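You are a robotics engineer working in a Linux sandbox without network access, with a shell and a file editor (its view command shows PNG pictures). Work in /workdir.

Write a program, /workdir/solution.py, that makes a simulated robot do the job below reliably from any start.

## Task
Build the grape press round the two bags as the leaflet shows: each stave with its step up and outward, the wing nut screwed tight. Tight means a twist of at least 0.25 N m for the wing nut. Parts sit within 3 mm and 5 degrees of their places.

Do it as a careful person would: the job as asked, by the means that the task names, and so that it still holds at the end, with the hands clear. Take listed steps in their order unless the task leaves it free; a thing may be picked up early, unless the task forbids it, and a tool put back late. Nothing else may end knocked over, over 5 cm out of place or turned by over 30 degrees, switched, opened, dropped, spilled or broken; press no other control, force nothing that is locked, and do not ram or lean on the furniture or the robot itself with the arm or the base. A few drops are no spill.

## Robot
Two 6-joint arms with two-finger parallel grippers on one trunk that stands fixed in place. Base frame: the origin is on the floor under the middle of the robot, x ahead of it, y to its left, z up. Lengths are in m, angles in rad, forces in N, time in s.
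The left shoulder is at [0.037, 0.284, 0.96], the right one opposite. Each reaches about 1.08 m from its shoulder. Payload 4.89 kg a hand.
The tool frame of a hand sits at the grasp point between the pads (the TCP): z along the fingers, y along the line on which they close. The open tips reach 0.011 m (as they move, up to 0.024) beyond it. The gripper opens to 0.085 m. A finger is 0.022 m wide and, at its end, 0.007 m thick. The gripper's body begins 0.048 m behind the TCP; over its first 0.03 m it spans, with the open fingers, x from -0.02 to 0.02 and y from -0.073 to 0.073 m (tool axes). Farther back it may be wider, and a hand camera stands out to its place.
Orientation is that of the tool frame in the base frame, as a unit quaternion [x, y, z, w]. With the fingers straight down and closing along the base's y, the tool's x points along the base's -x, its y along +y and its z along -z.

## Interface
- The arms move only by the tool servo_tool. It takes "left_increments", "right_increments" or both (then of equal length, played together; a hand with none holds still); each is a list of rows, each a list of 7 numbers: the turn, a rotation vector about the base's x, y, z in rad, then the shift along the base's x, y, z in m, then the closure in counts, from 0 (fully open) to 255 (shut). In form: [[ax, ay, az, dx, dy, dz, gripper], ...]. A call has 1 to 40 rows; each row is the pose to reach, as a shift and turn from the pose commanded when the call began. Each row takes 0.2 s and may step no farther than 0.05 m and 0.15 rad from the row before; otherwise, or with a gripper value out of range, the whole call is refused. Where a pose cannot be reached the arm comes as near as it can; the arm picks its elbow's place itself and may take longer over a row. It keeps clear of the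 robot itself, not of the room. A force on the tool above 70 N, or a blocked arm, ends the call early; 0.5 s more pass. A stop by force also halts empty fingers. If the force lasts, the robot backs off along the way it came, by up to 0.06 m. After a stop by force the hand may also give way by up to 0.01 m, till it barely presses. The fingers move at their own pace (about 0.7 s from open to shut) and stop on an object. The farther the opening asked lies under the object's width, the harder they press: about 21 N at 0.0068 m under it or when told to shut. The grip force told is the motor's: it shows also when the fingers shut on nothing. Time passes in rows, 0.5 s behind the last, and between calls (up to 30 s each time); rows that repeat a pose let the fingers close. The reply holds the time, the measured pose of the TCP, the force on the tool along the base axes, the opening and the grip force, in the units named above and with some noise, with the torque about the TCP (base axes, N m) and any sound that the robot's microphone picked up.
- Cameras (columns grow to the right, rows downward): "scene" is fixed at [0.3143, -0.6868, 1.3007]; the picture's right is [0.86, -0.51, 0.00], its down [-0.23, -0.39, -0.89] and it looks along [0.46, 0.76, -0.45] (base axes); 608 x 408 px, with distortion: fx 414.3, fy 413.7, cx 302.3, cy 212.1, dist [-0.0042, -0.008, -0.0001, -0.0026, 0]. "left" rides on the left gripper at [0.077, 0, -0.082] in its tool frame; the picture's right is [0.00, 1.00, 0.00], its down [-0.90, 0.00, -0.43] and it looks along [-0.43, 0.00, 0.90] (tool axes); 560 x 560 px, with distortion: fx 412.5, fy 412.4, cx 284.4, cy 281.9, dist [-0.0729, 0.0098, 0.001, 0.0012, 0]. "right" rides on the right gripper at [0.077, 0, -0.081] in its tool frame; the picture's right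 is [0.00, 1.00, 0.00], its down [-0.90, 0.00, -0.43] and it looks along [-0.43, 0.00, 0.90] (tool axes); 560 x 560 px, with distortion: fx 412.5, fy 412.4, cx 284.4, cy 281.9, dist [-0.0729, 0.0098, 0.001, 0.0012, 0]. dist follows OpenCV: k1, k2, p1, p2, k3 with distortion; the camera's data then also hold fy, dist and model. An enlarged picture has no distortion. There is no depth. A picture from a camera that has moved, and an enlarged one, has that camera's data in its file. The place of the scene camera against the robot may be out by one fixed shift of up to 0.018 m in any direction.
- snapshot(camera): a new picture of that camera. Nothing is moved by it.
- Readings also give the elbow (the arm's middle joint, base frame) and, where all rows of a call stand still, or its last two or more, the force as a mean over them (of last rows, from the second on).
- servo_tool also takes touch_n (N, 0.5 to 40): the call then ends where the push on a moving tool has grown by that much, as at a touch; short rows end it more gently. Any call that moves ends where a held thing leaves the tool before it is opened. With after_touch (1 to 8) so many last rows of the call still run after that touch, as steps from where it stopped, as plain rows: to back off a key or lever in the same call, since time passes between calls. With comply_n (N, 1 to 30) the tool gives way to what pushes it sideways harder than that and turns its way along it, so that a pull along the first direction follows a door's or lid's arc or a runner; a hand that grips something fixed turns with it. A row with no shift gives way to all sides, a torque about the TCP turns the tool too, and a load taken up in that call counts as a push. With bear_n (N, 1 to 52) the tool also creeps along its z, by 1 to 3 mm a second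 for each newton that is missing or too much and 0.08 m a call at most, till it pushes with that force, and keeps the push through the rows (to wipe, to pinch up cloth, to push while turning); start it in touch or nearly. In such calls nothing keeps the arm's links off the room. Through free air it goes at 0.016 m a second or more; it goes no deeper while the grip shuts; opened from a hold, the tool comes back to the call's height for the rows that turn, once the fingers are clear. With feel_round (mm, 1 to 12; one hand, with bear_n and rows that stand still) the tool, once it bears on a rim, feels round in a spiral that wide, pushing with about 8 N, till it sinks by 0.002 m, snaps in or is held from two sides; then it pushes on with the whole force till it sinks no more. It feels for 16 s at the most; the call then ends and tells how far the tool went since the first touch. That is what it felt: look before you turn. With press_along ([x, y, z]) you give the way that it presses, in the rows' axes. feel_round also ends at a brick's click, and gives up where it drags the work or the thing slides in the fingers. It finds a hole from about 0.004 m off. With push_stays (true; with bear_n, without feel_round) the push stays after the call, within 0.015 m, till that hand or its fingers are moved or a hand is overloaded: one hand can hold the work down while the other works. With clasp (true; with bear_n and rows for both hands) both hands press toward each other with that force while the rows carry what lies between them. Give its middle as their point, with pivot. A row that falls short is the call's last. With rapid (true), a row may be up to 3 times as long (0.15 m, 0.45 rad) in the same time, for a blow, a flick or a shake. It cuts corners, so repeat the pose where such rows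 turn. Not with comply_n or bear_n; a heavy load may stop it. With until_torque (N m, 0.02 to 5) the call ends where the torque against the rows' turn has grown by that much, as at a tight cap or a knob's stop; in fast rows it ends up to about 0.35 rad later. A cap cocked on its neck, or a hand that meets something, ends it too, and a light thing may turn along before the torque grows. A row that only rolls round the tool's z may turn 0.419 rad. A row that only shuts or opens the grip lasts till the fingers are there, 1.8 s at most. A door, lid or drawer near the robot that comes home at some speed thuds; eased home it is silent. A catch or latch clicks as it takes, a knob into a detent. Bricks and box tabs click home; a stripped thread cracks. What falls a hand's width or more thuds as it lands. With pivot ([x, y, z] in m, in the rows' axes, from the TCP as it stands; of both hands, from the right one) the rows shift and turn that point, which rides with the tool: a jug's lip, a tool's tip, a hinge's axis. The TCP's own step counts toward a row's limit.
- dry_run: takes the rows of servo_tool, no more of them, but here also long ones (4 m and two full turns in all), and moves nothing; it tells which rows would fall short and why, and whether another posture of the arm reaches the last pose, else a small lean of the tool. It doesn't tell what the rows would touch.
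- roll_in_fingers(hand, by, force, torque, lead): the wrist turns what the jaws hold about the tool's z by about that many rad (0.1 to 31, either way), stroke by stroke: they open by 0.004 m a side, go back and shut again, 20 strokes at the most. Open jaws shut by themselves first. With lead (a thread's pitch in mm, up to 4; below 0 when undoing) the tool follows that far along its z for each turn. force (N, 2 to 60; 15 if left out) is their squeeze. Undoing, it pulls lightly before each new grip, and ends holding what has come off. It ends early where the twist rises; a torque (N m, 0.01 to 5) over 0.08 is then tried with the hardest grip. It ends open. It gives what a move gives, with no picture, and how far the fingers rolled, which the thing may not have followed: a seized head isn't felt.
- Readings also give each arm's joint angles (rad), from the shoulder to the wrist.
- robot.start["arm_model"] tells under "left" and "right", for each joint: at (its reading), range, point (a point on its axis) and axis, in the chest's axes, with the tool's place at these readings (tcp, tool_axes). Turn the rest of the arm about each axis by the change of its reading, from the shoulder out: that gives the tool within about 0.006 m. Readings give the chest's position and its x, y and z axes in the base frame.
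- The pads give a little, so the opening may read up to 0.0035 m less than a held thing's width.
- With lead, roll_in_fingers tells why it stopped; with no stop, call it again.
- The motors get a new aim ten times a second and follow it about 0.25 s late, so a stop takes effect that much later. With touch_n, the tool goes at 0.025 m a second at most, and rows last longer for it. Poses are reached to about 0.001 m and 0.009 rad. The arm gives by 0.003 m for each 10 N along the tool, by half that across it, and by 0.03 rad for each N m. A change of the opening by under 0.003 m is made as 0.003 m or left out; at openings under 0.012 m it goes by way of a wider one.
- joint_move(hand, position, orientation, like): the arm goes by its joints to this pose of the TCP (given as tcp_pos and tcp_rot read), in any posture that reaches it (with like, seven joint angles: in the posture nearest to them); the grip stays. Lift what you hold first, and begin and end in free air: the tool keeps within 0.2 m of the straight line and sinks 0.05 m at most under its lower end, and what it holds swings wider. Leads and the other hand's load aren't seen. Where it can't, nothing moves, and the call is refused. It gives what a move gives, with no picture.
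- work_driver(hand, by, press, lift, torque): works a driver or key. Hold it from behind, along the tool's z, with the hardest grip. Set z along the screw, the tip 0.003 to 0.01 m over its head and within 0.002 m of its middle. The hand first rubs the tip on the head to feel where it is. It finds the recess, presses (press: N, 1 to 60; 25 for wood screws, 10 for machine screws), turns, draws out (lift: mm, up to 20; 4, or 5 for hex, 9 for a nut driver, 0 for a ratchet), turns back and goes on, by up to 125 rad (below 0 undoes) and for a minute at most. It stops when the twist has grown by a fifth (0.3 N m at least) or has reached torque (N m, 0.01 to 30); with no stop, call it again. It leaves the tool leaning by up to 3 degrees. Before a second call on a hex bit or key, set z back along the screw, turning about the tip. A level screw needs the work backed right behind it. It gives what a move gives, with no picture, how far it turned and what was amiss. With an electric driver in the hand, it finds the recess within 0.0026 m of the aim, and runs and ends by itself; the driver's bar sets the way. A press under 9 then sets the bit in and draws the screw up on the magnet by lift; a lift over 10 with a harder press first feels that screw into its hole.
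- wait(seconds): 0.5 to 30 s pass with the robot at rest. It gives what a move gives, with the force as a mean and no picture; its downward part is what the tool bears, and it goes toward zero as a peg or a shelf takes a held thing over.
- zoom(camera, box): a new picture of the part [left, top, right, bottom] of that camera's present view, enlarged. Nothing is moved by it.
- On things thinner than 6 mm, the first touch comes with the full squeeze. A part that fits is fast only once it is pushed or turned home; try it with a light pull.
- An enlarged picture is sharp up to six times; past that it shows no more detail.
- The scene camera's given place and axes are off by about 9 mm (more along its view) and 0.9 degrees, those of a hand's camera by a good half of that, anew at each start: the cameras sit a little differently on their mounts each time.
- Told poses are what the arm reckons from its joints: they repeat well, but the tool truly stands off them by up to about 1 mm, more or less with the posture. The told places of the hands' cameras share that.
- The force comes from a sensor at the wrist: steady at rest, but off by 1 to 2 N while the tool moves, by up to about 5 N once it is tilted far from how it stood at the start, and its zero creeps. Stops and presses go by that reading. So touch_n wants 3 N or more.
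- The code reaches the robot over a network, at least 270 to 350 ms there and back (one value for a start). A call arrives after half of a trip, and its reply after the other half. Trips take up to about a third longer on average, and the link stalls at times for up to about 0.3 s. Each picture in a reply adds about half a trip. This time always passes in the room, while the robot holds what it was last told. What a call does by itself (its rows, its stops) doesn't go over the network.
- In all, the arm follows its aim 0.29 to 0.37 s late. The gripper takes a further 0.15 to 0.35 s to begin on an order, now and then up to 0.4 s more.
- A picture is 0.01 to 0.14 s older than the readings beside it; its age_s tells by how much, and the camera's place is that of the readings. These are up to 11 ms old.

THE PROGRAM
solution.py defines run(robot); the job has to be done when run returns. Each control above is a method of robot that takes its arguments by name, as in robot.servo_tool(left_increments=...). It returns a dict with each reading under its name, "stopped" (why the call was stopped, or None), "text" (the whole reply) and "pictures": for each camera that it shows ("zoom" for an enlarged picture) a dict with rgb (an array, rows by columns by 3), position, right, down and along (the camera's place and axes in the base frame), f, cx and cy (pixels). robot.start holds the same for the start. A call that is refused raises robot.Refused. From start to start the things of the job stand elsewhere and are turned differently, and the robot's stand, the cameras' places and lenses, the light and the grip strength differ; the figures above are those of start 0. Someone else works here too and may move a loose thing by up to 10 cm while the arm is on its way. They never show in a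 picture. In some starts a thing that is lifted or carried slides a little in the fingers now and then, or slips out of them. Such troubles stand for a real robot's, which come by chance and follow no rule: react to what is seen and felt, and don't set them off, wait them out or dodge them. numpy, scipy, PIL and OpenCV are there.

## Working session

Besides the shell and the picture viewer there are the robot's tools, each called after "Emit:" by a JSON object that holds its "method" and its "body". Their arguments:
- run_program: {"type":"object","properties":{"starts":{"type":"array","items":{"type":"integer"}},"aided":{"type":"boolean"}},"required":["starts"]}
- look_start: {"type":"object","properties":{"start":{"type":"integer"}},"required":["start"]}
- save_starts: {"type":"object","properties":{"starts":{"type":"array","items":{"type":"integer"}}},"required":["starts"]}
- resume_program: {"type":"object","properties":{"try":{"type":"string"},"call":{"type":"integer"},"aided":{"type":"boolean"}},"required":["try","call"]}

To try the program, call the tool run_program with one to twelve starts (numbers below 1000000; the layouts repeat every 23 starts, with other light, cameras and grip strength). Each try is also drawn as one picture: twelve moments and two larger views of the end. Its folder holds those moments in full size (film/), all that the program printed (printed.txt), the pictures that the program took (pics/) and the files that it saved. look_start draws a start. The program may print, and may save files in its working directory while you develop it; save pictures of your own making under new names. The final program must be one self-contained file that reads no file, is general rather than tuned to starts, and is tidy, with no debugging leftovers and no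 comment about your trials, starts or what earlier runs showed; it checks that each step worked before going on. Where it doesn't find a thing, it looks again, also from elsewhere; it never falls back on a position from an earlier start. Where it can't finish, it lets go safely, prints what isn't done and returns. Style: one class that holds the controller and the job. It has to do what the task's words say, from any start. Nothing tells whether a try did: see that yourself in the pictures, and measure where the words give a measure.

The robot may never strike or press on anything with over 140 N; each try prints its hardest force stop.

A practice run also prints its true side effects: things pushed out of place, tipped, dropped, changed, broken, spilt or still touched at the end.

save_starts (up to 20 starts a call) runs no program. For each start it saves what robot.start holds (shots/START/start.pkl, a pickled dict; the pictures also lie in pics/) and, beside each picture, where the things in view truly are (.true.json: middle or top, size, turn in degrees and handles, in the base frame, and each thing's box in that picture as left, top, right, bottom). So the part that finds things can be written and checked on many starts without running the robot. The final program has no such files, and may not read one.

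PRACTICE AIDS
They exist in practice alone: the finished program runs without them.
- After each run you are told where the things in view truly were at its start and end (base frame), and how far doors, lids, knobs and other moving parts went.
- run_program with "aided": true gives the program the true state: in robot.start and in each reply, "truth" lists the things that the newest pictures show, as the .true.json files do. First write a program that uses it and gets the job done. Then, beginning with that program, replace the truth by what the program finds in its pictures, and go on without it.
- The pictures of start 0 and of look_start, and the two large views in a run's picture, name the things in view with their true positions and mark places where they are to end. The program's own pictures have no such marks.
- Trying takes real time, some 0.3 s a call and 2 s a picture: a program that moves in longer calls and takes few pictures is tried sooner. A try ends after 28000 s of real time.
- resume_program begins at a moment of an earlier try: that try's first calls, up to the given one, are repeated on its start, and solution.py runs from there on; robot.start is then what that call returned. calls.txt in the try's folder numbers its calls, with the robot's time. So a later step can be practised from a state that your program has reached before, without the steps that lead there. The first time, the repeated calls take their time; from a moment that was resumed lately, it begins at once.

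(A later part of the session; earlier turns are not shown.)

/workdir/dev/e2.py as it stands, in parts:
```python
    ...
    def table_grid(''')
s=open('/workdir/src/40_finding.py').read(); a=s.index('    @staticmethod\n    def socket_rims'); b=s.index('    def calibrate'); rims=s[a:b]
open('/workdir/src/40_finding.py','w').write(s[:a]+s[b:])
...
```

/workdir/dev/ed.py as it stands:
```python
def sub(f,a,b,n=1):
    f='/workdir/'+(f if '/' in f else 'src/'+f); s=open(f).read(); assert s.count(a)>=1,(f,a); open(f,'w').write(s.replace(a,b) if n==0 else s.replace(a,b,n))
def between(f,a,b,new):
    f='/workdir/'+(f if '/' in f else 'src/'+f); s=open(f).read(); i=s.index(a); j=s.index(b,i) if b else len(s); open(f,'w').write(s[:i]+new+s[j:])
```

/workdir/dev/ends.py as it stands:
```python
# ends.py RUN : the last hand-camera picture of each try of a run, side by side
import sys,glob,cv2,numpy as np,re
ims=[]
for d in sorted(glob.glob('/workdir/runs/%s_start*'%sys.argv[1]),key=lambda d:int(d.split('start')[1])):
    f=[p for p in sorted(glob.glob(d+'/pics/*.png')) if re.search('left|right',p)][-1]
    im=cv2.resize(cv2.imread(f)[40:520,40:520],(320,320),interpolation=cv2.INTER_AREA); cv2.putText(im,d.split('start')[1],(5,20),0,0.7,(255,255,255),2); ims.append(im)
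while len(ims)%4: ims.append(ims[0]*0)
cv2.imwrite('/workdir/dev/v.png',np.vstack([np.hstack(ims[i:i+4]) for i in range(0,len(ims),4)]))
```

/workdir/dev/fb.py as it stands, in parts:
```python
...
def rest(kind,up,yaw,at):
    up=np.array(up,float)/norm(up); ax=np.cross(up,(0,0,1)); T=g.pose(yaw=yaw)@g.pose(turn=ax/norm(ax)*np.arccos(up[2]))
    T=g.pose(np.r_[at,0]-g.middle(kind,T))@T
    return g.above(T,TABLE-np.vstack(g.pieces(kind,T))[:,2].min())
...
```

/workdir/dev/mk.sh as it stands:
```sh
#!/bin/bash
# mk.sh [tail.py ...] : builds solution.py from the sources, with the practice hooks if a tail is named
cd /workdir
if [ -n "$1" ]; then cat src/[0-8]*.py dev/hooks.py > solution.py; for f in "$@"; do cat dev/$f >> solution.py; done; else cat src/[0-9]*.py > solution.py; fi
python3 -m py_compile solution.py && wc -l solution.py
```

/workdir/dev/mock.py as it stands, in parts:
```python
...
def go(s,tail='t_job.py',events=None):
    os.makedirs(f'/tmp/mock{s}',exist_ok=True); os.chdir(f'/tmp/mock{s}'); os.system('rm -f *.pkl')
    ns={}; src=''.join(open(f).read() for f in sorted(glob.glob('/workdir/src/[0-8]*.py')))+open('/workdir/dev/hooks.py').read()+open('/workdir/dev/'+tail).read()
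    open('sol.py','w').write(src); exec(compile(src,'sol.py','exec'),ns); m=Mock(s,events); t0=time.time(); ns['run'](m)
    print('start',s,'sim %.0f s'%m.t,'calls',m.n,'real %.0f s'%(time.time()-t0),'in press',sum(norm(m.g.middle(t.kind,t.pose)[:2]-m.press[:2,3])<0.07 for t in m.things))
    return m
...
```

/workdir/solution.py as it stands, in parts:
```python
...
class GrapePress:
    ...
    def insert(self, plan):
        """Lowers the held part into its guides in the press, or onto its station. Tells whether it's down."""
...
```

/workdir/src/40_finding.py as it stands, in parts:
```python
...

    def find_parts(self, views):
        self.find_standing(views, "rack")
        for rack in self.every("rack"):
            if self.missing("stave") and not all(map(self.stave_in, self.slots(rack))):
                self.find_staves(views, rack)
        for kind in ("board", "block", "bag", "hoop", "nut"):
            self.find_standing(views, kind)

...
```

```bash
cd /workdir; python3 - <<'E'
import sys; sys.path.insert(0,'/workdir/dev')
from ed import *
sub('40_finding.py','''    def find_parts(self, views):
''','''    def find_parts(self, views):
        """Looks for the missing things: the racks, the staves in their slots, then the rest."""
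''')
E
dev/mk.sh; awk 'length>120' solution.py | wc -l; cp solution.py keep/final_031.py; rm -rf keep/src_031; cp -r src keep/src_031
```

```text
1683 solution.py
0
```

Emit:
{"method": "run_program", "body": {"starts": [165,166,167,168,169,170,171,172,173,174,175,176]}}

```text
start 165: the program ran to its end; ended at 936 s after 354 calls; force stops 0; side effects: none; picture: runs/031_start165/film.png
truly, at the start (base frame, m): grape bag middle [0.893, -0.19, 0.774], turned 150.0 degrees; grape bag middle [0.827, -0.329, 0.774], turned 52.0 degrees; basket stave middle [0.835, 0.494, 0.8], turned 154.0 degrees; basket stave middle [0.819, 0.462, 0.8], turned 154.0 degrees; basket stave middle [0.803, 0.43, 0.8], turned 154.0 degrees; basket stave middle [0.787, 0.397, 0.8], turned 154.0 degrees; basket stave middle [0.771, 0.365, 0.8], turned 154.0 degrees; basket stave middle [0.755, 0.333, 0.8], turned 154.0 degrees; basket stave middle [0.709, -0.074, 0.8], turned 10.0 degrees; basket stave middle [0.715, -0.109, 0.8], turned 10.0 degrees; basket stave middle [0.721, -0.145, 0.8], turned 10.0 degrees; basket stave middle [0.727, -0.18, 0.8], turned 10.0 degrees; basket stave middle [0.733, -0.216, 0.8], turned 10.0 degrees; basket stave middle [0.739, -0.251, 0.8], turned 10.0 degrees; iron hoop middle [1.064, 0.399, 0.748], turned 158.0 degrees; half round board middle [0.884, -0.002, 0.754], turned -88.0 degrees
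truly, at the end (base frame, m): grape bag middle [0.821, 0.099, 0.808], turned -90.0 degrees; grape bag middle [0.76, 0.1, 0.808], turned 89.0 degrees; basket stave middle [0.737, 0.13, 0.828], turned -120.0 degrees; basket stave middle [0.759, 0.152, 0.828], turned -150.0 degrees; basket stave middle [0.79, 0.161, 0.828], turned 180.0 degrees; basket stave middle [0.82, 0.153, 0.828], turned 150.0 degrees; basket stave middle [0.843, 0.13, 0.828], turned 120.0 degrees; basket stave middle [0.851, 0.1, 0.828], turned 90.0 degrees; basket stave middle [0.79, 0.039, 0.828], turned 0.0 degrees; basket stave middle [0.842, 0.069, 0.828], turned 60.0 degrees; basket stave middle [0.729, 0.1, 0.828], turned -90.0 degrees; basket stave middle [0.821, 0.047, 0.828], turned 30.0 degrees; basket stave middle [0.737, 0.07, 0.828], turned -60.0 degrees; basket stave middle [0.759, 0.047, 0.828], turned -30.0 degrees; iron hoop middle [0.79, 0.1, 0.867], turned 90.0 degrees; half round board middle [0.823, 0.099, 0.856], turned -90.0 degrees
The press is built and the wing nut is tight.

start 166: the program ran to its end; ended at 895 s after 362 calls; force stops 0; side effects: none; picture: runs/031_start166/film.png
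truly, at the start (base frame, m): grape bag middle [0.976, -0.142, 0.774], turned -121.0 degrees; grape bag middle [0.968, 0.032, 0.774], turned -78.0 degrees; basket stave middle [0.727, 0.463, 0.8], turned 162.0 degrees; basket stave middle [0.716, 0.429, 0.8], turned 162.0 degrees; basket stave middle [0.705, 0.395, 0.8], turned 162.0 degrees; basket stave middle [0.694, 0.36, 0.8], turned 162.0 degrees; basket stave middle [0.683, 0.326, 0.8], turned 162.0 degrees; basket stave middle [0.672, 0.292, 0.8], turned 162.0 degrees; basket stave middle [0.784, 0.001, 0.8], turned -3.0 degrees; basket stave middle [0.782, -0.035, 0.8], turned -3.0 degrees; basket stave middle [0.781, -0.071, 0.8], turned -3.0 degrees; basket stave middle [0.779, -0.107, 0.8], turned -3.0 degrees; basket stave middle [0.777, -0.143, 0.8], turned -3.0 degrees; basket stave middle [0.776, -0.179, 0.8], turned -3.0 degrees; iron hoop middle [0.848, 0.427, 0.748], turned 89.0 degrees; half round board middle [0.666, 0.085, 0.754], turned 92.0 degrees
truly, at the end (base frame, m): grape bag middle [0.82, 0.149, 0.808], turned -89.0 degrees; grape bag middle [0.76, 0.15, 0.808], turned 90.0 degrees; basket stave middle [0.737, 0.18, 0.828], turned -121.0 degrees; basket stave middle [0.76, 0.203, 0.828], turned -150.0 degrees; basket stave middle [0.79, 0.211, 0.828], turned 180.0 degrees; basket stave middle [0.82, 0.203, 0.828], turned 150.0 degrees; basket stave middle [0.843, 0.18, 0.828], turned 120.0 degrees; basket stave middle [0.85, 0.15, 0.828], turned 90.0 degrees; basket stave middle [0.79, 0.089, 0.828], turned 0.0 degrees; basket stave middle [0.82, 0.097, 0.828], turned 30.0 degrees; basket stave middle [0.843, 0.119, 0.828], turned 60.0 degrees; basket stave middle [0.729,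 0.15, 0.828], turned -90.0 degrees; basket stave middle [0.737, 0.119, 0.828], turned -60.0 degrees; basket stave middle [0.759, 0.097, 0.828], turned -30.0 degrees; iron hoop middle [0.79, 0.149, 0.867], turned -90.0 degrees; half round board middle [0.821, 0.15, 0.856], turned -90.0 degrees
The press is built and the wing nut is tight.

start 167: the program ran to its end; ended at 907 s after 345 calls; force stops 0; side effects: none; picture: runs/031_start167/film.png
truly, at the start (base frame, m): grape bag middle [0.934, -0.123, 0.774], turned 114.0 degrees; grape bag middle [0.657, -0.098, 0.774], turned -92.0 degrees; basket stave middle [0.74, 0.302, 0.8], turned -171.0 degrees; basket stave middle [0.745, 0.266, 0.8], turned -171.0 degrees; basket stave middle [0.751, 0.231, 0.8], turned -171.0 degrees; basket stave middle [0.756, 0.195, 0.8], turned -171.0 degrees; basket stave middle [0.761, 0.16, 0.8], turned -171.0 degrees; basket stave middle [0.767, 0.124, 0.8], turned -171.0 degrees; basket stave middle [0.795, -0.265, 0.8], turned 20.0 degrees; basket stave middle [0.808, -0.299, 0.8], turned 20.0 degrees; basket stave middle [0.82, -0.333, 0.8], turned 20.0 degrees; basket stave middle [0.833, -0.366, 0.8], turned 20.0 degrees; basket stave middle [0.845, -0.4, 0.8], turned 20.0 degrees; basket stave middle [0.858, -0.434, 0.8], turned 20.0 degrees; iron hoop middle [0.94, 0.104, 0.748], turned 87.0 degrees; half round board middle [0.953, -0.275, 0.754], turned -138.0 degrees
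truly, at the end (base frame, m): grape bag middle [0.759, -0.05, 0.808], turned 89.0 degrees; grape bag middle [0.82, -0.05, 0.808], turned -90.0 degrees; basket stave middle [0.729, -0.05, 0.828], turned -90.0 degrees; basket stave middle [0.737, -0.019, 0.828], turned -120.0 degrees; basket stave middle [0.759, 0.003, 0.828], turned -150.0 degrees; basket stave middle [0.79, 0.011, 0.828], turned 180.0 degrees; basket stave middle [0.821, 0.003, 0.828], turned 150.0 degrees; basket stave middle [0.843, -0.02, 0.828], turned 120.0 degrees; basket stave middle [0.79, -0.111, 0.828], turned 0.0 degrees; basket stave middle [0.82, -0.103, 0.828], turned 30.0 degrees; basket stave middle [0.843, -0.08, 0.828], turned 60.0 degrees; basket stave middle [0.851, -0.05, 0.828], turned 90.0 degrees; basket stave middle [0.738, -0.08, 0.828], turned -60.0 degrees; basket stave middle [0.76, -0.102, 0.828], turned -30.0 degrees; iron hoop middle [0.791, -0.05, 0.867], turned 90.0 degrees; half round board middle [0.82, -0.05, 0.856], turned -90.0 degrees
The press is built and the wing nut is tight.

start 168: the program ran to its end; ended at 912 s after 349 calls; force stops 0; side effects: none; picture: runs/031_start168/film.png
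truly, at the start (base frame, m): grape bag middle [0.928, -0.387, 0.774], turned -52.0 degrees; grape bag middle [0.958, -0.195, 0.774], turned 45.0 degrees; basket stave middle [0.727, 0.452, 0.8], turned -163.0 degrees; basket stave middle [0.738, 0.418, 0.8], turned -163.0 degrees; basket stave middle [0.749, 0.383, 0.8], turned -163.0 degrees; basket stave middle [0.759, 0.349, 0.8], turned -163.0 degrees; basket stave middle [0.77, 0.315, 0.8], turned -163.0 degrees; basket stave middle [0.781, 0.28, 0.8], turned -163.0 degrees; basket stave middle [0.814, -0.175, 0.8], turned -11.0 degrees; basket stave middle [0.807, -0.21, 0.8], turned -11.0 degrees; basket stave middle [0.8, -0.245, 0.8], turned -11.0 degrees; basket stave middle [0.793, -0.281, 0.8], turned -11.0 degrees; basket stave middle [0.786, -0.316, 0.8], turned -11.0 degrees; basket stave middle [0.779, -0.351, 0.8], turned -11.0 degrees; iron hoop middle [1.026, 0.273, 0.748], turned 34.0 degrees; half round board middle [0.684, -0.053, 0.754], turned 115.0 degrees
truly, at the end (base frame, m): grape bag middle [0.821, 0.049, 0.808], turned -90.0 degrees; grape bag middle [0.76, 0.049, 0.808], turned 90.0 degrees; basket stave middle [0.737, 0.081, 0.828], turned -120.0 degrees; basket stave middle [0.76, 0.102, 0.828], turned -150.0 degrees; basket stave middle [0.79, 0.111, 0.828], turned 180.0 degrees; basket stave middle [0.82, 0.102, 0.828], turned 150.0 degrees; basket stave middle [0.843, 0.08, 0.828], turned 120.0 degrees; basket stave middle [0.851, 0.05, 0.828], turned 89.0 degrees; basket stave middle [0.79, -0.011, 0.828], turned 0.0 degrees; basket stave middle [0.82, -0.003, 0.828], turned 30.0 degrees; basket stave middle [0.843, 0.02, 0.828], turned 60.0 degrees; basket stave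 middle [0.729, 0.05, 0.828], turned -90.0 degrees; basket stave middle [0.737, 0.02, 0.828], turned -60.0 degrees; basket stave middle [0.759, -0.003, 0.828], turned -30.0 degrees; iron hoop middle [0.789, 0.051, 0.867], turned -91.0 degrees; half round board middle [0.82, 0.05, 0.856], turned -90.0 degrees
The press is built and the wing nut is tight.

start 169: the program ran to its end; ended at 934 s after 372 calls; force stops 0; side effects: none; picture: runs/031_start169/film.png
truly, at the start (base frame, m): grape bag middle [1.001, -0.062, 0.774], turned 88.0 degrees; grape bag middle [0.993, -0.38, 0.774], turned 49.0 degrees; basket stave middle [0.782, 0.365, 0.8], turned 180.0 degrees; basket stave middle [0.781, 0.329, 0.8], turned 180.0 degrees; basket stave middle [0.781, 0.293, 0.8], turned 180.0 degrees; basket stave middle [0.781, 0.257, 0.8], turned 180.0 degrees; basket stave middle [0.781, 0.221, 0.8], turned 180.0 degrees; basket stave middle [0.78, 0.185, 0.8], turned 180.0 degrees; basket stave middle [0.832, -0.093, 0.8], turned 5.0 degrees; basket stave middle [0.835, -0.129, 0.8], turned 5.0 degrees; basket stave middle [0.838, -0.165, 0.8], turned 5.0 degrees; basket stave middle [0.841, -0.201, 0.8], turned 5.0 degrees; basket stave middle [0.844, -0.237, 0.8], turned 5.0 degrees; basket stave middle [0.847, -0.273, 0.8], turned 5.0 degrees; iron hoop middle [0.945, 0.371, 0.748], turned 101.0 degrees; half round board middle [0.728, -0.147, 0.754], turned -136.0 degrees
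truly, at the end (base frame, m): grape bag middle [0.759, 0.049, 0.808], turned 90.0 degrees; grape bag middle [0.821, 0.049, 0.808], turned -90.0 degrees; basket stave middle [0.737, 0.08, 0.828], turned -120.0 degrees; basket stave middle [0.759, 0.102, 0.828], turned -150.0 degrees; basket stave middle [0.79, 0.111, 0.828], turned -180.0 degrees; basket stave middle [0.821, 0.103, 0.828], turned 150.0 degrees; basket stave middle [0.843, 0.081, 0.828], turned 120.0 degrees; basket stave middle [0.85, 0.05, 0.828], turned 90.0 degrees; basket stave middle [0.79, -0.011, 0.828], turned 0.0 degrees; basket stave middle [0.82, -0.003, 0.828], turned 30.0 degrees; basket stave middle [0.843, 0.019, 0.828], turned 60.0 degrees; basket stave middle [0.729, 0.05, 0.828], turned -90.0 degrees; basket stave middle [0.737, 0.02, 0.828], turned -60.0 degrees; basket stave middle [0.759, -0.003, 0.828], turned -30.0 degrees; iron hoop middle [0.79, 0.05, 0.867], turned 90.0 degrees; half round board middle [0.759, 0.05, 0.856], turned 90.0 degrees
The press is built and the wing nut is tight.

start 170: the program ran to its end; ended at 950 s after 367 calls; force stops 0; side effects: none; picture: runs/031_start170/film.png
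truly, at the start (base frame, m): grape bag middle [0.93, -0.147, 0.774], turned -142.0 degrees; grape bag middle [0.859, -0.3, 0.774], turned 123.0 degrees; basket stave middle [0.812, 0.359, 0.8], turned 179.0 degrees; basket stave middle [0.811, 0.323, 0.8], turned 179.0 degrees; basket stave middle [0.811, 0.287, 0.8], turned 179.0 degrees; basket stave middle [0.81, 0.251, 0.8], turned 179.0 degrees; basket stave middle [0.809, 0.215, 0.8], turned 179.0 degrees; basket stave middle [0.809, 0.179, 0.8], turned 179.0 degrees; basket stave middle [0.769, -0.101, 0.8], turned 2.0 degrees; basket stave middle [0.77, -0.137, 0.8], turned 2.0 degrees; basket stave middle [0.771, -0.173, 0.8], turned 2.0 degrees; basket stave middle [0.772, -0.209, 0.8], turned 2.0 degrees; basket stave middle [0.773, -0.245, 0.8], turned 2.0 degrees; basket stave middle [0.774, -0.281, 0.8], turned 2.0 degrees; iron hoop middle [0.948, 0.344, 0.748], turned -86.0 degrees; half round board middle [0.664, -0.009, 0.754], turned -70.0 degrees
truly, at the end (base frame, m): grape bag middle [0.82, 0.049, 0.808], turned -90.0 degrees; grape bag middle [0.76, 0.05, 0.808], turned 89.0 degrees; basket stave middle [0.76, 0.103, 0.828], turned -150.0 degrees; basket stave middle [0.79, 0.111, 0.828], turned 180.0 degrees; basket stave middle [0.82, 0.103, 0.828], turned 150.0 degrees; basket stave middle [0.843, 0.08, 0.828], turned 120.0 degrees; basket stave middle [0.851, 0.05, 0.828], turned 90.0 degrees; basket stave middle [0.821, -0.003, 0.828], turned 30.0 degrees; basket stave middle [0.79, -0.011, 0.828], turned 0.0 degrees; basket stave middle [0.843, 0.019, 0.828], turned 60.0 degrees; basket stave middle [0.737, 0.08, 0.828], turned -120.0 degrees; basket stave middle [0.729, 0.05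, 0.828], turned -90.0 degrees; basket stave middle [0.737, 0.019, 0.828], turned -60.0 degrees; basket stave middle [0.759, -0.003, 0.828], turned -30.0 degrees; iron hoop middle [0.79, 0.05, 0.867], turned -90.0 degrees; half round board middle [0.82, 0.05, 0.856], turned -90.0 degrees
The press is built and the wing nut is tight.

start 171: the program ran to its end; ended at 1035 s after 403 calls; force stops 0; side effects: none; picture: runs/031_start171/film.png
truly, at the start (base frame, m): grape bag middle [0.985, -0.163, 0.774], turned 175.0 degrees; grape bag middle [0.99, 0.034, 0.774], turned -98.0 degrees; basket stave middle [0.826, 0.408, 0.8], turned 169.0 degrees; basket stave middle [0.819, 0.373, 0.8], turned 169.0 degrees; basket stave middle [0.812, 0.337, 0.8], turned 169.0 degrees; basket stave middle [0.805, 0.302, 0.8], turned 169.0 degrees; basket stave middle [0.797, 0.267, 0.8], turned 169.0 degrees; basket stave middle [0.79, 0.231, 0.8], turned 169.0 degrees; basket stave middle [0.833, -0.062, 0.8], turned 5.0 degrees; basket stave middle [0.836, -0.097, 0.8], turned 5.0 degrees; basket stave middle [0.839, -0.133, 0.8], turned 5.0 degrees; basket stave middle [0.842, -0.169, 0.8], turned 5.0 degrees; basket stave middle [0.846, -0.205, 0.8], turned 5.0 degrees; basket stave middle [0.849, -0.241, 0.8], turned 5.0 degrees; iron hoop middle [0.95, 0.236, 0.748], turned -80.0 degrees; half round board middle [0.746, -0.171, 0.754], turned -78.0 degrees
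truly, at the end (base frame, m): grape bag middle [0.821, 0.098, 0.808], turned -90.0 degrees; grape bag middle [0.76, 0.099, 0.808], turned 90.0 degrees; basket stave middle [0.76, 0.152, 0.828], turned -150.0 degrees; basket stave middle [0.79, 0.16, 0.828], turned 180.0 degrees; basket stave middle [0.82, 0.152, 0.828], turned 150.0 degrees; basket stave middle [0.843, 0.13, 0.828], turned 121.0 degrees; basket stave middle [0.851, 0.1, 0.828], turned 90.0 degrees; basket stave middle [0.843, 0.069, 0.828], turned 60.0 degrees; basket stave middle [0.79, 0.039, 0.828], turned 0.0 degrees; basket stave middle [0.821, 0.047, 0.828], turned 30.0 degrees; basket stave middle [0.738, 0.13, 0.828], turned -120.0 degrees; basket stave middle [0.729, 0.1, 0.828], turned -91.0 degrees; basket stave middle [0.737, 0.07, 0.828], turned -60.0 degrees; basket stave middle [0.759, 0.047, 0.828], turned -30.0 degrees; iron hoop middle [0.79, 0.098, 0.867], turned 89.0 degrees; half round board middle [0.821, 0.1, 0.856], turned -90.0 degrees
The press is built and the wing nut is tight.

start 172: the program ran to its end; ended at 953 s after 368 calls; force stops 0; side effects: none; picture: runs/031_start172/film.png
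truly, at the start (base frame, m): grape bag middle [0.986, -0.067, 0.774], turned -67.0 degrees; grape bag middle [0.907, -0.305, 0.774], turned -76.0 degrees; basket stave middle [0.813, 0.402, 0.8], turned 177.0 degrees; basket stave middle [0.812, 0.366, 0.8], turned 177.0 degrees; basket stave middle [0.81, 0.33, 0.8], turned 177.0 degrees; basket stave middle [0.808, 0.294, 0.8], turned 177.0 degrees; basket stave middle [0.806, 0.258, 0.8], turned 177.0 degrees; basket stave middle [0.804, 0.222, 0.8], turned 177.0 degrees; basket stave middle [0.79, -0.089, 0.8], turned 0.0 degrees; basket stave middle [0.79, -0.125, 0.8], turned 0.0 degrees; basket stave middle [0.791, -0.161, 0.8], turned 0.0 degrees; basket stave middle [0.791, -0.197, 0.8], turned 0.0 degrees; basket stave middle [0.791, -0.233, 0.8], turned 0.0 degrees; basket stave middle [0.792, -0.269, 0.8], turned 0.0 degrees; iron hoop middle [1.032, 0.315, 0.748], turned -22.0 degrees; half round board middle [0.708, -0.17, 0.754], turned 84.0 degrees
truly, at the end (base frame, m): grape bag middle [0.76, 0.05, 0.808], turned 90.0 degrees; grape bag middle [0.821, 0.049, 0.808], turned -90.0 degrees; basket stave middle [0.737, 0.08, 0.828], turned -120.0 degrees; basket stave middle [0.759, 0.103, 0.828], turned -150.0 degrees; basket stave middle [0.79, 0.11, 0.828], turned -180.0 degrees; basket stave middle [0.821, 0.103, 0.828], turned 150.0 degrees; basket stave middle [0.843, 0.08, 0.828], turned 120.0 degrees; basket stave middle [0.851, 0.05, 0.828], turned 90.0 degrees; basket stave middle [0.79, -0.011, 0.828], turned 0.0 degrees; basket stave middle [0.821, -0.003, 0.828], turned 30.0 degrees; basket stave middle [0.843, 0.019, 0.828], turned 60.0 degrees; basket stave middle [0.73, 0.05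, 0.828], turned -90.0 degrees; basket stave middle [0.737, 0.019, 0.828], turned -60.0 degrees; basket stave middle [0.759, -0.003, 0.828], turned -30.0 degrees; iron hoop middle [0.79, 0.051, 0.867], turned -90.0 degrees; half round board middle [0.821, 0.051, 0.856], turned -90.0 degrees
The press is built and the wing nut is tight.

start 173: the program ran to its end; ended at 940 s after 369 calls; force stops 0; side effects: none; picture: runs/031_start173/film.png
truly, at the start (base frame, m): grape bag middle [0.869, -0.095, 0.774], turned -160.0 degrees; grape bag middle [0.848, -0.434, 0.774], turned -38.0 degrees; basket stave middle [0.751, 0.409, 0.8], turned 180.0 degrees; basket stave middle [0.751, 0.373, 0.8], turned 180.0 degrees; basket stave middle [0.751, 0.337, 0.8], turned 180.0 degrees; basket stave middle [0.75, 0.301, 0.8], turned 180.0 degrees; basket stave middle [0.75, 0.265, 0.8], turned 180.0 degrees; basket stave middle [0.75, 0.229, 0.8], turned 180.0 degrees; basket stave middle [0.665, -0.042, 0.8], turned 14.0 degrees; basket stave middle [0.673, -0.077, 0.8], turned 14.0 degrees; basket stave middle [0.682, -0.112, 0.8], turned 14.0 degrees; basket stave middle [0.69, -0.147, 0.8], turned 14.0 degrees; basket stave middle [0.699, -0.182, 0.8], turned 14.0 degrees; basket stave middle [0.707, -0.217, 0.8], turned 14.0 degrees; iron hoop middle [0.908, 0.397, 0.748], turned -176.0 degrees; half round board middle [0.859, -0.245, 0.754], turned 177.0 degrees
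truly, at the end (base frame, m): grape bag middle [0.82, 0.05, 0.808], turned -89.0 degrees; grape bag middle [0.76, 0.05, 0.808], turned 90.0 degrees; basket stave middle [0.737, 0.081, 0.828], turned -120.0 degrees; basket stave middle [0.759, 0.102, 0.828], turned -150.0 degrees; basket stave middle [0.79, 0.111, 0.828], turned -180.0 degrees; basket stave middle [0.82, 0.103, 0.828], turned 150.0 degrees; basket stave middle [0.843, 0.081, 0.828], turned 120.0 degrees; basket stave middle [0.851, 0.05, 0.828], turned 90.0 degrees; basket stave middle [0.79, -0.011, 0.828], turned 0.0 degrees; basket stave middle [0.821, -0.003, 0.828], turned 30.0 degrees; basket stave middle [0.843, 0.019, 0.828], turned 60.0 degrees; basket stave middle [0.729, 0.05, 0.828], turned -90.0 degrees; basket stave middle [0.737, 0.019, 0.828], turned -60.0 degrees; basket stave middle [0.759, -0.003, 0.828], turned -30.0 degrees; iron hoop middle [0.79, 0.049, 0.867], turned 90.0 degrees; half round board middle [0.821, 0.05, 0.856], turned -90.0 degrees
The press is built and the wing nut is tight.

start 174: the program ran to its end; ended at 932 s after 367 calls; force stops 0; side effects: none; picture: runs/031_start174/film.png
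truly, at the start (base frame, m): grape bag middle [0.938, -0.056, 0.774], turned 135.0 degrees; grape bag middle [0.903, -0.346, 0.774], turned -96.0 degrees; basket stave middle [0.75, 0.421, 0.8], turned 155.0 degrees; basket stave middle [0.735, 0.389, 0.8], turned 155.0 degrees; basket stave middle [0.72, 0.356, 0.8], turned 155.0 degrees; basket stave middle [0.704, 0.323, 0.8], turned 155.0 degrees; basket stave middle [0.689, 0.291, 0.8], turned 155.0 degrees; basket stave middle [0.674, 0.258, 0.8], turned 155.0 degrees; basket stave middle [0.818, -0.075, 0.8], turned -13.0 degrees; basket stave middle [0.81, -0.11, 0.8], turned -13.0 degrees; basket stave middle [0.802, -0.145, 0.8], turned -13.0 degrees; basket stave middle [0.795, -0.18, 0.8], turned -13.0 degrees; basket stave middle [0.787, -0.215, 0.8], turned -13.0 degrees; basket stave middle [0.779, -0.25, 0.8], turned -13.0 degrees; iron hoop middle [0.997, 0.384, 0.748], turned 0.0 degrees; half round board middle [0.805, -0.451, 0.754], turned 104.0 degrees
truly, at the end (base frame, m): grape bag middle [0.759, 0.05, 0.808], turned 90.0 degrees; grape bag middle [0.82, 0.05, 0.808], turned -90.0 degrees; basket stave middle [0.737, 0.08, 0.828], turned -120.0 degrees; basket stave middle [0.76, 0.103, 0.828], turned -150.0 degrees; basket stave middle [0.79, 0.111, 0.828], turned 180.0 degrees; basket stave middle [0.821, 0.103, 0.828], turned 150.0 degrees; basket stave middle [0.843, 0.08, 0.828], turned 120.0 degrees; basket stave middle [0.851, 0.05, 0.828], turned 90.0 degrees; basket stave middle [0.79, -0.011, 0.828], turned 0.0 degrees; basket stave middle [0.82, -0.003, 0.828], turned 30.0 degrees; basket stave middle [0.843, 0.02, 0.828], turned 60.0 degrees; basket stave middle [0.729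, 0.05, 0.828], turned -90.0 degrees; basket stave middle [0.737, 0.019, 0.828], turned -60.0 degrees; basket stave middle [0.76, -0.003, 0.828], turned -30.0 degrees; iron hoop middle [0.79, 0.049, 0.867], turned -91.0 degrees; half round board middle [0.758, 0.05, 0.856], turned 90.0 degrees
The press is built and the wing nut is tight.

start 175: the program ran to its end; ended at 1053 s after 399 calls; force stops 0; side effects: none; picture: runs/031_start175/film.png
truly, at the start (base frame, m): grape bag middle [0.73, -0.11, 0.774], turned 90.0 degrees; grape bag middle [0.97, -0.24, 0.774], turned 172.0 degrees; basket stave middle [0.793, 0.547, 0.8], turned 171.0 degrees; basket stave middle [0.787, 0.512, 0.8], turned 171.0 degrees; basket stave middle [0.781, 0.476, 0.8], turned 171.0 degrees; basket stave middle [0.776, 0.441, 0.8], turned 171.0 degrees; basket stave middle [0.77, 0.405, 0.8], turned 171.0 degrees; basket stave middle [0.764, 0.37, 0.8], turned 171.0 degrees; basket stave middle [0.791, 0.014, 0.8], turned 2.0 degrees; basket stave middle [0.792, -0.022, 0.8], turned 2.0 degrees; basket stave middle [0.794, -0.058, 0.8], turned 2.0 degrees; basket stave middle [0.795, -0.094, 0.8], turned 2.0 degrees; basket stave middle [0.797, -0.13, 0.8], turned 2.0 degrees; basket stave middle [0.798, -0.166, 0.8], turned 2.0 degrees; iron hoop middle [0.993, 0.424, 0.748], turned -93.0 degrees; half round board middle [0.68, 0.246, 0.754], turned -85.0 degrees
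truly, at the end (base frame, m): grape bag middle [0.759, 0.15, 0.808], turned 91.0 degrees; grape bag middle [0.82, 0.15, 0.808], turned -90.0 degrees; basket stave middle [0.737, 0.18, 0.828], turned -120.0 degrees; basket stave middle [0.76, 0.203, 0.828], turned -150.0 degrees; basket stave middle [0.79, 0.211, 0.828], turned -180.0 degrees; basket stave middle [0.821, 0.203, 0.828], turned 151.0 degrees; basket stave middle [0.843, 0.18, 0.828], turned 120.0 degrees; basket stave middle [0.851, 0.15, 0.828], turned 90.0 degrees; basket stave middle [0.79, 0.089, 0.828], turned 0.0 degrees; basket stave middle [0.82, 0.098, 0.828], turned 30.0 degrees; basket stave middle [0.843, 0.119, 0.828], turned 60.0 degrees; basket stave middle [0.729, 0.15, 0.828], turned -91.0 degrees; basket stave middle [0.737, 0.12, 0.828], turned -61.0 degrees; basket stave middle [0.759, 0.097, 0.828], turned -30.0 degrees; iron hoop middle [0.79, 0.15, 0.867], turned -90.0 degrees; half round board middle [0.821, 0.15, 0.856], turned -90.0 degrees
The press is built and the wing nut is tight.

start 176: the program ran to its end; ended at 885 s after 341 calls; force stops 0; side effects: none; picture: runs/031_start176/film.png
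truly, at the start (base frame, m): grape bag middle [0.937, 0.092, 0.774], turned 21.0 degrees; grape bag middle [0.908, -0.052, 0.774], turned -80.0 degrees; basket stave middle [0.779, 0.492, 0.8], turned 179.0 degrees; basket stave middle [0.778, 0.456, 0.8], turned 179.0 degrees; basket stave middle [0.778, 0.42, 0.8], turned 179.0 degrees; basket stave middle [0.777, 0.384, 0.8], turned 179.0 degrees; basket stave middle [0.777, 0.348, 0.8], turned 179.0 degrees; basket stave middle [0.776, 0.312, 0.8], turned 179.0 degrees; basket stave middle [0.651, 0.086, 0.8], turned 7.0 degrees; basket stave middle [0.655, 0.05, 0.8], turned 7.0 degrees; basket stave middle [0.659, 0.014, 0.8], turned 7.0 degrees; basket stave middle [0.664, -0.021, 0.8], turned 7.0 degrees; basket stave middle [0.668, -0.057, 0.8], turned 7.0 degrees; basket stave middle [0.673, -0.093, 0.8], turned 7.0 degrees; iron hoop middle [0.967, 0.46, 0.748], turned 130.0 degrees; half round board middle [0.8, -0.206, 0.754], turned 155.0 degrees
truly, at the end (base frame, m): grape bag middle [0.82, 0.151, 0.808], turned -91.0 degrees; grape bag middle [0.76, 0.151, 0.808], turned 89.0 degrees; basket stave middle [0.737, 0.181, 0.828], turned -120.0 degrees; basket stave middle [0.759, 0.203, 0.828], turned -150.0 degrees; basket stave middle [0.79, 0.211, 0.828], turned 180.0 degrees; basket stave middle [0.82, 0.203, 0.828], turned 150.0 degrees; basket stave middle [0.843, 0.18, 0.828], turned 120.0 degrees; basket stave middle [0.851, 0.15, 0.828], turned 90.0 degrees; basket stave middle [0.79, 0.089, 0.828], turned 0.0 degrees; basket stave middle [0.82, 0.097, 0.828], turned 30.0 degrees; basket stave middle [0.843, 0.119, 0.828], turned 60.0 degrees; basket stave middle [0.729, 0.15, 0.828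], turned -90.0 degrees; basket stave middle [0.737, 0.12, 0.828], turned -60.0 degrees; basket stave middle [0.759, 0.097, 0.828], turned -30.0 degrees; iron hoop middle [0.79, 0.149, 0.867], turned -90.0 degrees; half round board middle [0.759, 0.15, 0.856], turned 90.0 degrees
The press is built and the wing nut is tight.
```

```bash
cd /workdir; cmp solution.py keep/final_031.py && echo same; cd dev; rm -f v.png; python3 ends.py 031; ls -la v.png; ls ../runs | grep 031; cat mp.py
```

```text
same
-rw-r--r-- 1 agent agent 1883747 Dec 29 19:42 v.png
031_start165
031_start166
031_start167
031_start168
031_start169
031_start170
031_start171
031_start172
031_start173
031_start174
031_start175
031_start176
# mp.py RUN_S n n ... : the program's plain pictures by file number
import sys,glob,cv2,numpy as np
d='/workdir/runs/'+sys.argv[1].replace('_','_start'); ims=[]
for n in sys.argv[2:]:
    f=glob.glob(d+'/pics/%03d_*.png'%int(n))[0]; im=cv2.resize(cv2.imread(f),(320,320),interpolation=cv2.INTER_AREA); cv2.putText(im,f.split('/')[-1][:-4],(5,20),0,0.6,(255,255,255),2); ims.append(im)
while len(ims)%4: ims.append(ims[0]*0)
cv2.imwrite('/workdir/dev/v.png',np.vstack([np.hstack(ims[i:i+4]) for i in range(0,len(ims),4)]))
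```

```bash
cd /workdir; for s in 165 166 167 168 169 170 171 172 173 174 175 176; do d=$(ls -d runs/031_start*$s); echo "== $d: $(wc -l < $d/calls.txt) calls"; cat $d/printed.txt; done; ls runs/031_start171; head -20 runs/031_start171/calls.txt
```

```text
== runs/031_start165: 354 calls
The press is built and the wing nut is tight.
== runs/031_start166: 362 calls
The press is built and the wing nut is tight.
== runs/031_start167: 345 calls
The press is built and the wing nut is tight.
== runs/031_start168: 349 calls
The press is built and the wing nut is tight.
== runs/031_start169: 372 calls
The press is built and the wing nut is tight.
== runs/031_start170: 367 calls
The press is built and the wing nut is tight.
== runs/031_start171: 403 calls
The press is built and the wing nut is tight.
== runs/031_start172: 368 calls
The press is built and the wing nut is tight.
== runs/031_start173: 369 calls
The press is built and the wing nut is tight.
== runs/031_start174: 367 calls
The press is built and the wing nut is tight.
== runs/031_start175: 399 calls
The press is built and the wing nut is tight.
== runs/031_start176: 341 calls
The press is built and the wing nut is tight.
calls.txt
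film
film.png
pics
printed.txt
solution.py
1 2.6 s servo_tool
2 4.8 s servo_tool
3 6.9 s servo_tool
4 7.2 s snapshot
5 7.7 s snapshot
6 10.3 s servo_tool
7 10.6 s snapshot
8 11.1 s snapshot
9 14.4 s servo_tool
10 16.8 s servo_tool
11 17.1 s snapshot
12 20.0 s servo_tool
13 20.4 s snapshot
14 23.3 s servo_tool
15 23.6 s snapshot
16 28.2 s servo_tool
17 31.4 s servo_tool
18 31.7 s snapshot
19 34.7 s servo_tool
20 35.1 s snapshot
```

View /workdir/dev/v.png

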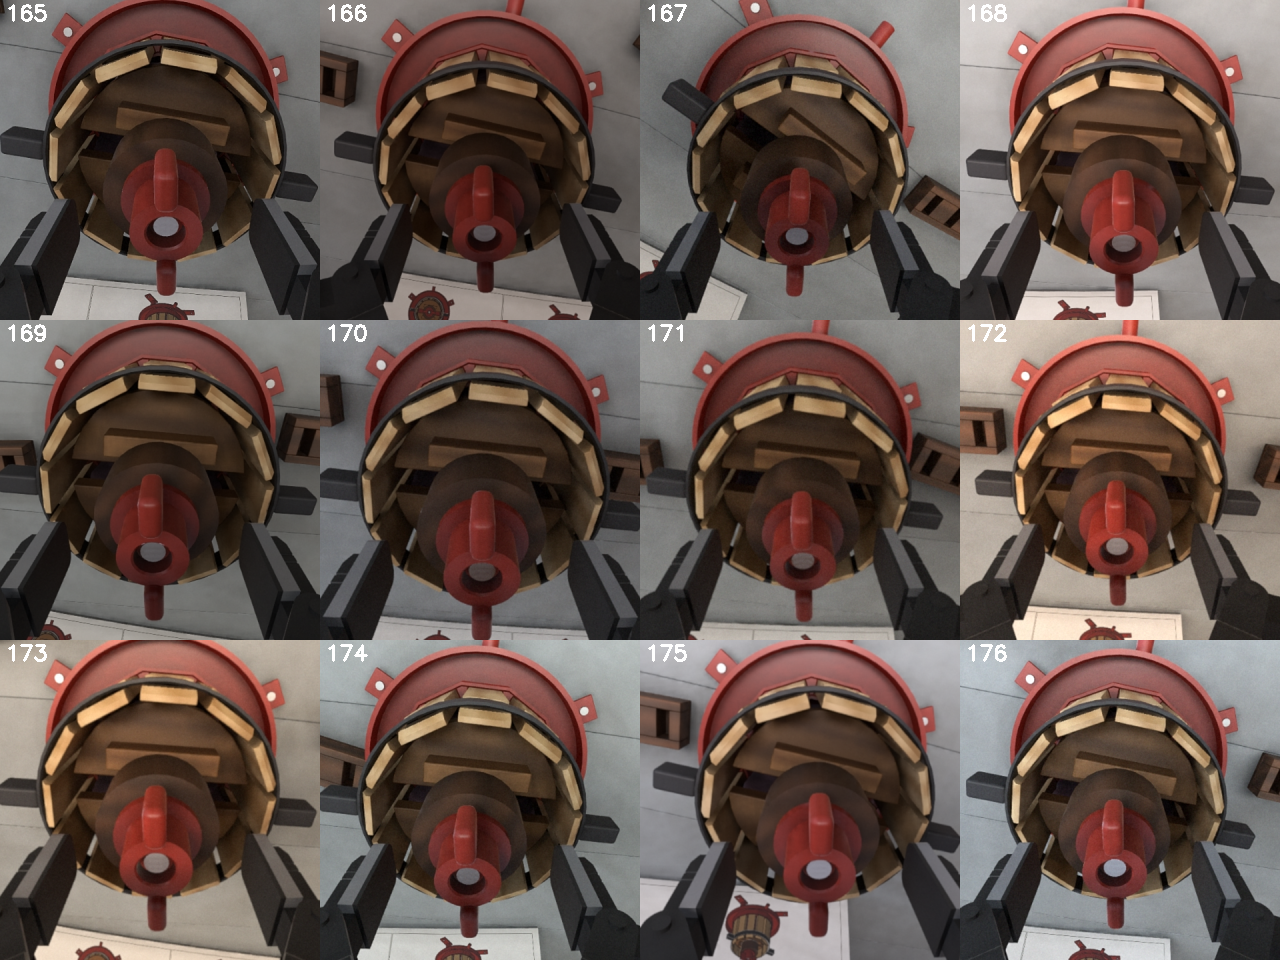

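```bash
cd /workdir; for s in 171 175 176 169; do echo "== $s"; python3 - <<E
import re
rows=[l.split() for l in open('runs/031_start$s/calls.txt')]
out=[]
for r in rows:
    out.append({'servo_tool':'s','snapshot':'P','joint_move':'J','dry_run':'d','wait':'w','zoom':'Z','roll_in_fingers':'R'}.get(r[3],'?'))
s=''.join(out)
for i in range(0,len(s),100): print(i+1,s[i:i+100])
E
ls runs/031_start$s/pics | grep png | tr '\n' ' '; echo; done
```

```text
== 171
1 sssPPsPPssPsPsPssPsPsPssPsPssPsPssPssssPsPssPsPssssPsssssPssssPssPssPsPssssPsPssPsPssssPsPssPssPssss
101 PssPssPsPssssPsPssPsPssssPsPssPsPssssPsPssPsPssssPsPsssPsPsssPsPsssPsPsssPsPssPsPssssPsPssPssPssssPs
201 PssPsPssssPsPssPsPssssPssPssPsPssssPsPssPssPssssPsPssPsPssssPsPssPssPsssssPPsPPssPssssPsPsssPsPssPss
301 PssssPsPssPsPssssPsPssssPssssPssssPssssPssssPssssPssssPssssPssssPssssPssssPssssssPssssssssssssssssss
401 sss
000_left.png 000_right.png 000_scene.png 005_left.png 006_right.png 008_left.png 009_right.png 013_right.png 016_right.png 018_right.png 022_left.png 025_left.png 027_left.png 031_right.png 033_right.png 038_left.png 040_left.png 044_right.png 051_right.png 054_right.png 058_right.png 061_right.png 068_right.png 076_right.png 083_right.png 087_right.png 090_right.png 093_right.png 099_right.png 102_right.png 105_right.png 108_right.png 114_right.png 116_right.png 120_right.png 123_left.png 129_left.png 133_left.png 136_left.png 139_left.png 144_left.png 147_left.png 150_left.png 152_left.png 158_left.png 160_left.png 164_left.png 166_left.png 172_left.png 174_left.png 177_left.png 180_left.png 185_left.png 188_left.png 192_left.png 194_left.png 199_left.png 201_left.png 205_left.png 208_left.png 212_left.png 214_left.png 218_left.png 220_left.png 225_left.png 228_left.png 231_left.png 234_right.png 240_right.png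 242_right.png 245_right.png 247_right.png 253_right.png 255_right.png 258_right.png 260_right.png 266_right.png 269_right.png 272_right.png 274_right.png 280_right.png 282_right.png 285_right.png 288_left.png 294_left.png 296_left.png 299_left.png 301_left.png 307_left.png 309_left.png 312_left.png 315_right.png 322_left.png 323_right.png 325_left.png 326_right.png 329_right.png 335_right.png 337_right.png 341_right.png 343_right.png 346_right.png 350_left.png 355_left.png 357_left.png 360_left.png 362_left.png 368_left.png 370_left.png 375_left.png 380_left.png 386_left.png 391_left.png 396_left.png 402_left.png 407_left.png 412_left.png 417_left.png 423_left.png 428_left.png 436_left.png 
== 175
1 sssPPsPPssPsPsPssPsPsPsPsPssPsPsPssssPsPssPsPssssPssssssPssssPssPssPsPssssPsPssPsPssssPsPssPsPssssPs
101 PsssPsPssssPsPssPsPssssPsPsssPsPsssPsPsssPsPssPsPssssPsPsssPsPssPsPssssPsPssPsPssssPsPssPsPssssPsPss
201 PsPssssPsPssPssPssssPssPssPsPssssPsPssPssPssssPsPssPsPssssPsPssPssPssssPsPssPssPssssPsPssPsPsssssPsP
301 ssssPssssPssssPssssPssssPssssPssssPssssPssssPssssPssssPssssssPsssssssssssssssssssssssssssssssssssss
000_left.png 000_right.png 000_scene.png 005_left.png 006_right.png 008_left.png 009_right.png 013_right.png 016_right.png 018_right.png 022_left.png 025_left.png 027_left.png 030_left.png 032_left.png 036_right.png 038_right.png 041_right.png 048_right.png 051_right.png 055_right.png 058_right.png 064_right.png 074_left.png 080_left.png 084_left.png 088_left.png 090_left.png 096_left.png 099_left.png 102_left.png 105_left.png 111_left.png 113_left.png 117_left.png 119_left.png 125_left.png 127_left.png 132_left.png 134_left.png 140_left.png 142_left.png 146_left.png 148_left.png 154_left.png 156_left.png 161_left.png 163_left.png 168_left.png 170_left.png 175_left.png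 177_left.png 180_left.png 182_left.png 188_left.png 191_left.png 195_left.png 197_left.png 201_left.png 203_left.png 208_left.png 211_left.png 214_left.png 216_left.png 221_left.png 224_left.png 227_left.png 229_left.png 235_left.png 237_left.png 240_left.png 242_left.png 248_left.png 250_left.png 253_left.png 257_right.png 262_right.png 265_right.png 268_right.png 271_right.png 276_right.png 278_right.png 281_right.png 285_left.png 290_left.png 292_left.png 295_left.png 298_left.png 303_left.png 305_left.png 308_left.png 312_right.png 317_right.png 319_right.png 322_right.png 325_left.png 331_left.png 333_left.png 336_left.png 338_left.png 345_left.png 347_left.png 352_left.png 357_left.png 363_left.png 368_left.png 373_left.png 379_left.png 384_left.png 389_left.png 394_left.png 400_left.png 405_left.png 413_left.png 
== 176
1 sssPPsPPssPsPsPssPsPsPssPsPssPsPsPssssPsPssPsPssssPssPssPsPssssPsPssPsPssssPsPssPsPssssPsPssPsPssssP
101 sPssPsPssssPsPssPsPssssPsPssPsPssssPsPssPsPssssPsPssPsPssssPssPssPsPssssPsPssPsPssssPsPssPsPssssPsPs
201 sPsPsssssPsPssPssPssssPsPssPssPssssPsPssPsPssssPsPssPsPssssPsPssssPssssPssssPssssPssssPssssPssssPsss
301 sPssssPssssPssssPssssssPsssssssssssssssss
000_left.png 000_right.png 000_scene.png 005_left.png 006_right.png 009_left.png 010_right.png 014_right.png 016_right.png 019_right.png 023_left.png 026_left.png 028_left.png 032_right.png 035_right.png 039_left.png 041_left.png 044_left.png 051_left.png 054_left.png 058_left.png 061_left.png 068_left.png 072_left.png 076_left.png 078_left.png 085_left.png 087_left.png 091_left.png 094_left.png 100_left.png 103_left.png 106_left.png 109_left.png 115_left.png 117_left.png 121_left.png 123_left.png 129_left.png 131_left.png 135_left.png 137_left.png 143_left.png 145_left.png 149_left.png 151_left.png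 157_left.png 159_left.png 163_left.png 165_left.png 170_left.png 173_left.png 176_left.png 178_left.png 184_left.png 186_left.png 189_left.png 192_left.png 197_left.png 201_left.png 204_left.png 206_left.png 212_left.png 214_left.png 217_left.png 219_left.png 225_left.png 227_left.png 230_left.png 233_left.png 238_left.png 240_left.png 244_left.png 246_left.png 252_left.png 254_left.png 258_left.png 261_right.png 266_right.png 269_right.png 272_right.png 275_left.png 281_left.png 283_left.png 286_left.png 288_left.png 294_left.png 296_left.png 299_left.png 301_left.png 307_left.png 309_left.png 314_left.png 319_left.png 325_left.png 330_left.png 335_left.png 341_left.png 346_left.png 352_left.png 357_left.png 362_left.png 368_left.png 375_left.png 
== 169
1 sssPPsPPssPsPsPssPsPsPsPsPssPsPsPssssPsssssPssssPsPssPsPssssPssssssPssssPssPssPssPssssPsPssPsPssssPs
101 PssPsPssssPsPssPssPssssPsPssPsPssssPsPssPsPssssPsPssPsPssssPsPssPsPssssPsPssPsPssssPssPssPssPssssPss
201 PssPsPssssPssPssPsPssssPsPssPssPssssPsPssPssPssssPsPssPssPssssPsPssPsPssssPsPssPsPssssPsPssssPssssPs
301 sssPssssPssssPssssPssssPssssPssssPssssPssssPssssssPsssssssssssssssssssss
000_left.png 000_right.png 000_scene.png 005_left.png 006_right.png 009_left.png 010_right.png 014_right.png 016_right.png 019_right.png 023_left.png 025_left.png 028_left.png 030_left.png 033_left.png 037_right.png 039_right.png 042_right.png 049_right.png 058_right.png 065_right.png 068_right.png 071_right.png 075_right.png 081_right.png 091_left.png 097_left.png 101_left.png 104_left.png 108_right.png 114_right.png 116_right.png 120_right.png 122_right.png 128_right.png 130_right.png 134_right.png 136_right.png 142_right.png 145_right.png 148_right.png 152_left.png 157_left.png 160_left.png 163_left.png 165_left.png 171_left.png 173_left.png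 176_left.png 179_left.png 184_left.png 187_left.png 190_left.png 192_left.png 198_left.png 200_left.png 203_left.png 205_left.png 211_left.png 213_left.png 216_left.png 219_left.png 224_left.png 227_left.png 231_left.png 234_right.png 239_right.png 243_right.png 246_right.png 248_right.png 253_right.png 257_right.png 260_right.png 262_right.png 267_right.png 270_right.png 273_right.png 276_left.png 281_left.png 284_left.png 287_left.png 290_right.png 295_right.png 298_right.png 301_right.png 304_left.png 309_left.png 312_left.png 315_left.png 317_left.png 322_left.png 325_left.png 328_left.png 330_left.png 335_left.png 337_left.png 343_left.png 348_left.png 353_left.png 359_left.png 364_left.png 369_left.png 375_left.png 380_left.png 385_left.png 391_left.png 396_left.png 403_left.png 
```

```bash
cd /workdir/dev; python3 mp.py 031_171 44 51 54 58 61 68 76 83 87 90 93 99 102 105 108 114; cp v.png v171a.png; python3 mp.py 031_171 164 166 172 174 177 180 185 188 192 194 199 201 205 208 212 214; cp v.png v171b.png;  python3 mp.py 031_171 312 315 322 323 325 326 329 335 337 341 343 346 350 355 357 360; cp v.png v171c.png; python3 mp.py 031_175 41 48 51 55 58 64 74 80 84 161 163 168 170 175 177 180; cp v.png v175a.png; python3 mp.py 031_169 42 49 58 65 68 71 75 81 91 97 101 104; cp v.png v169a.png
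```

```text
(no output)
```

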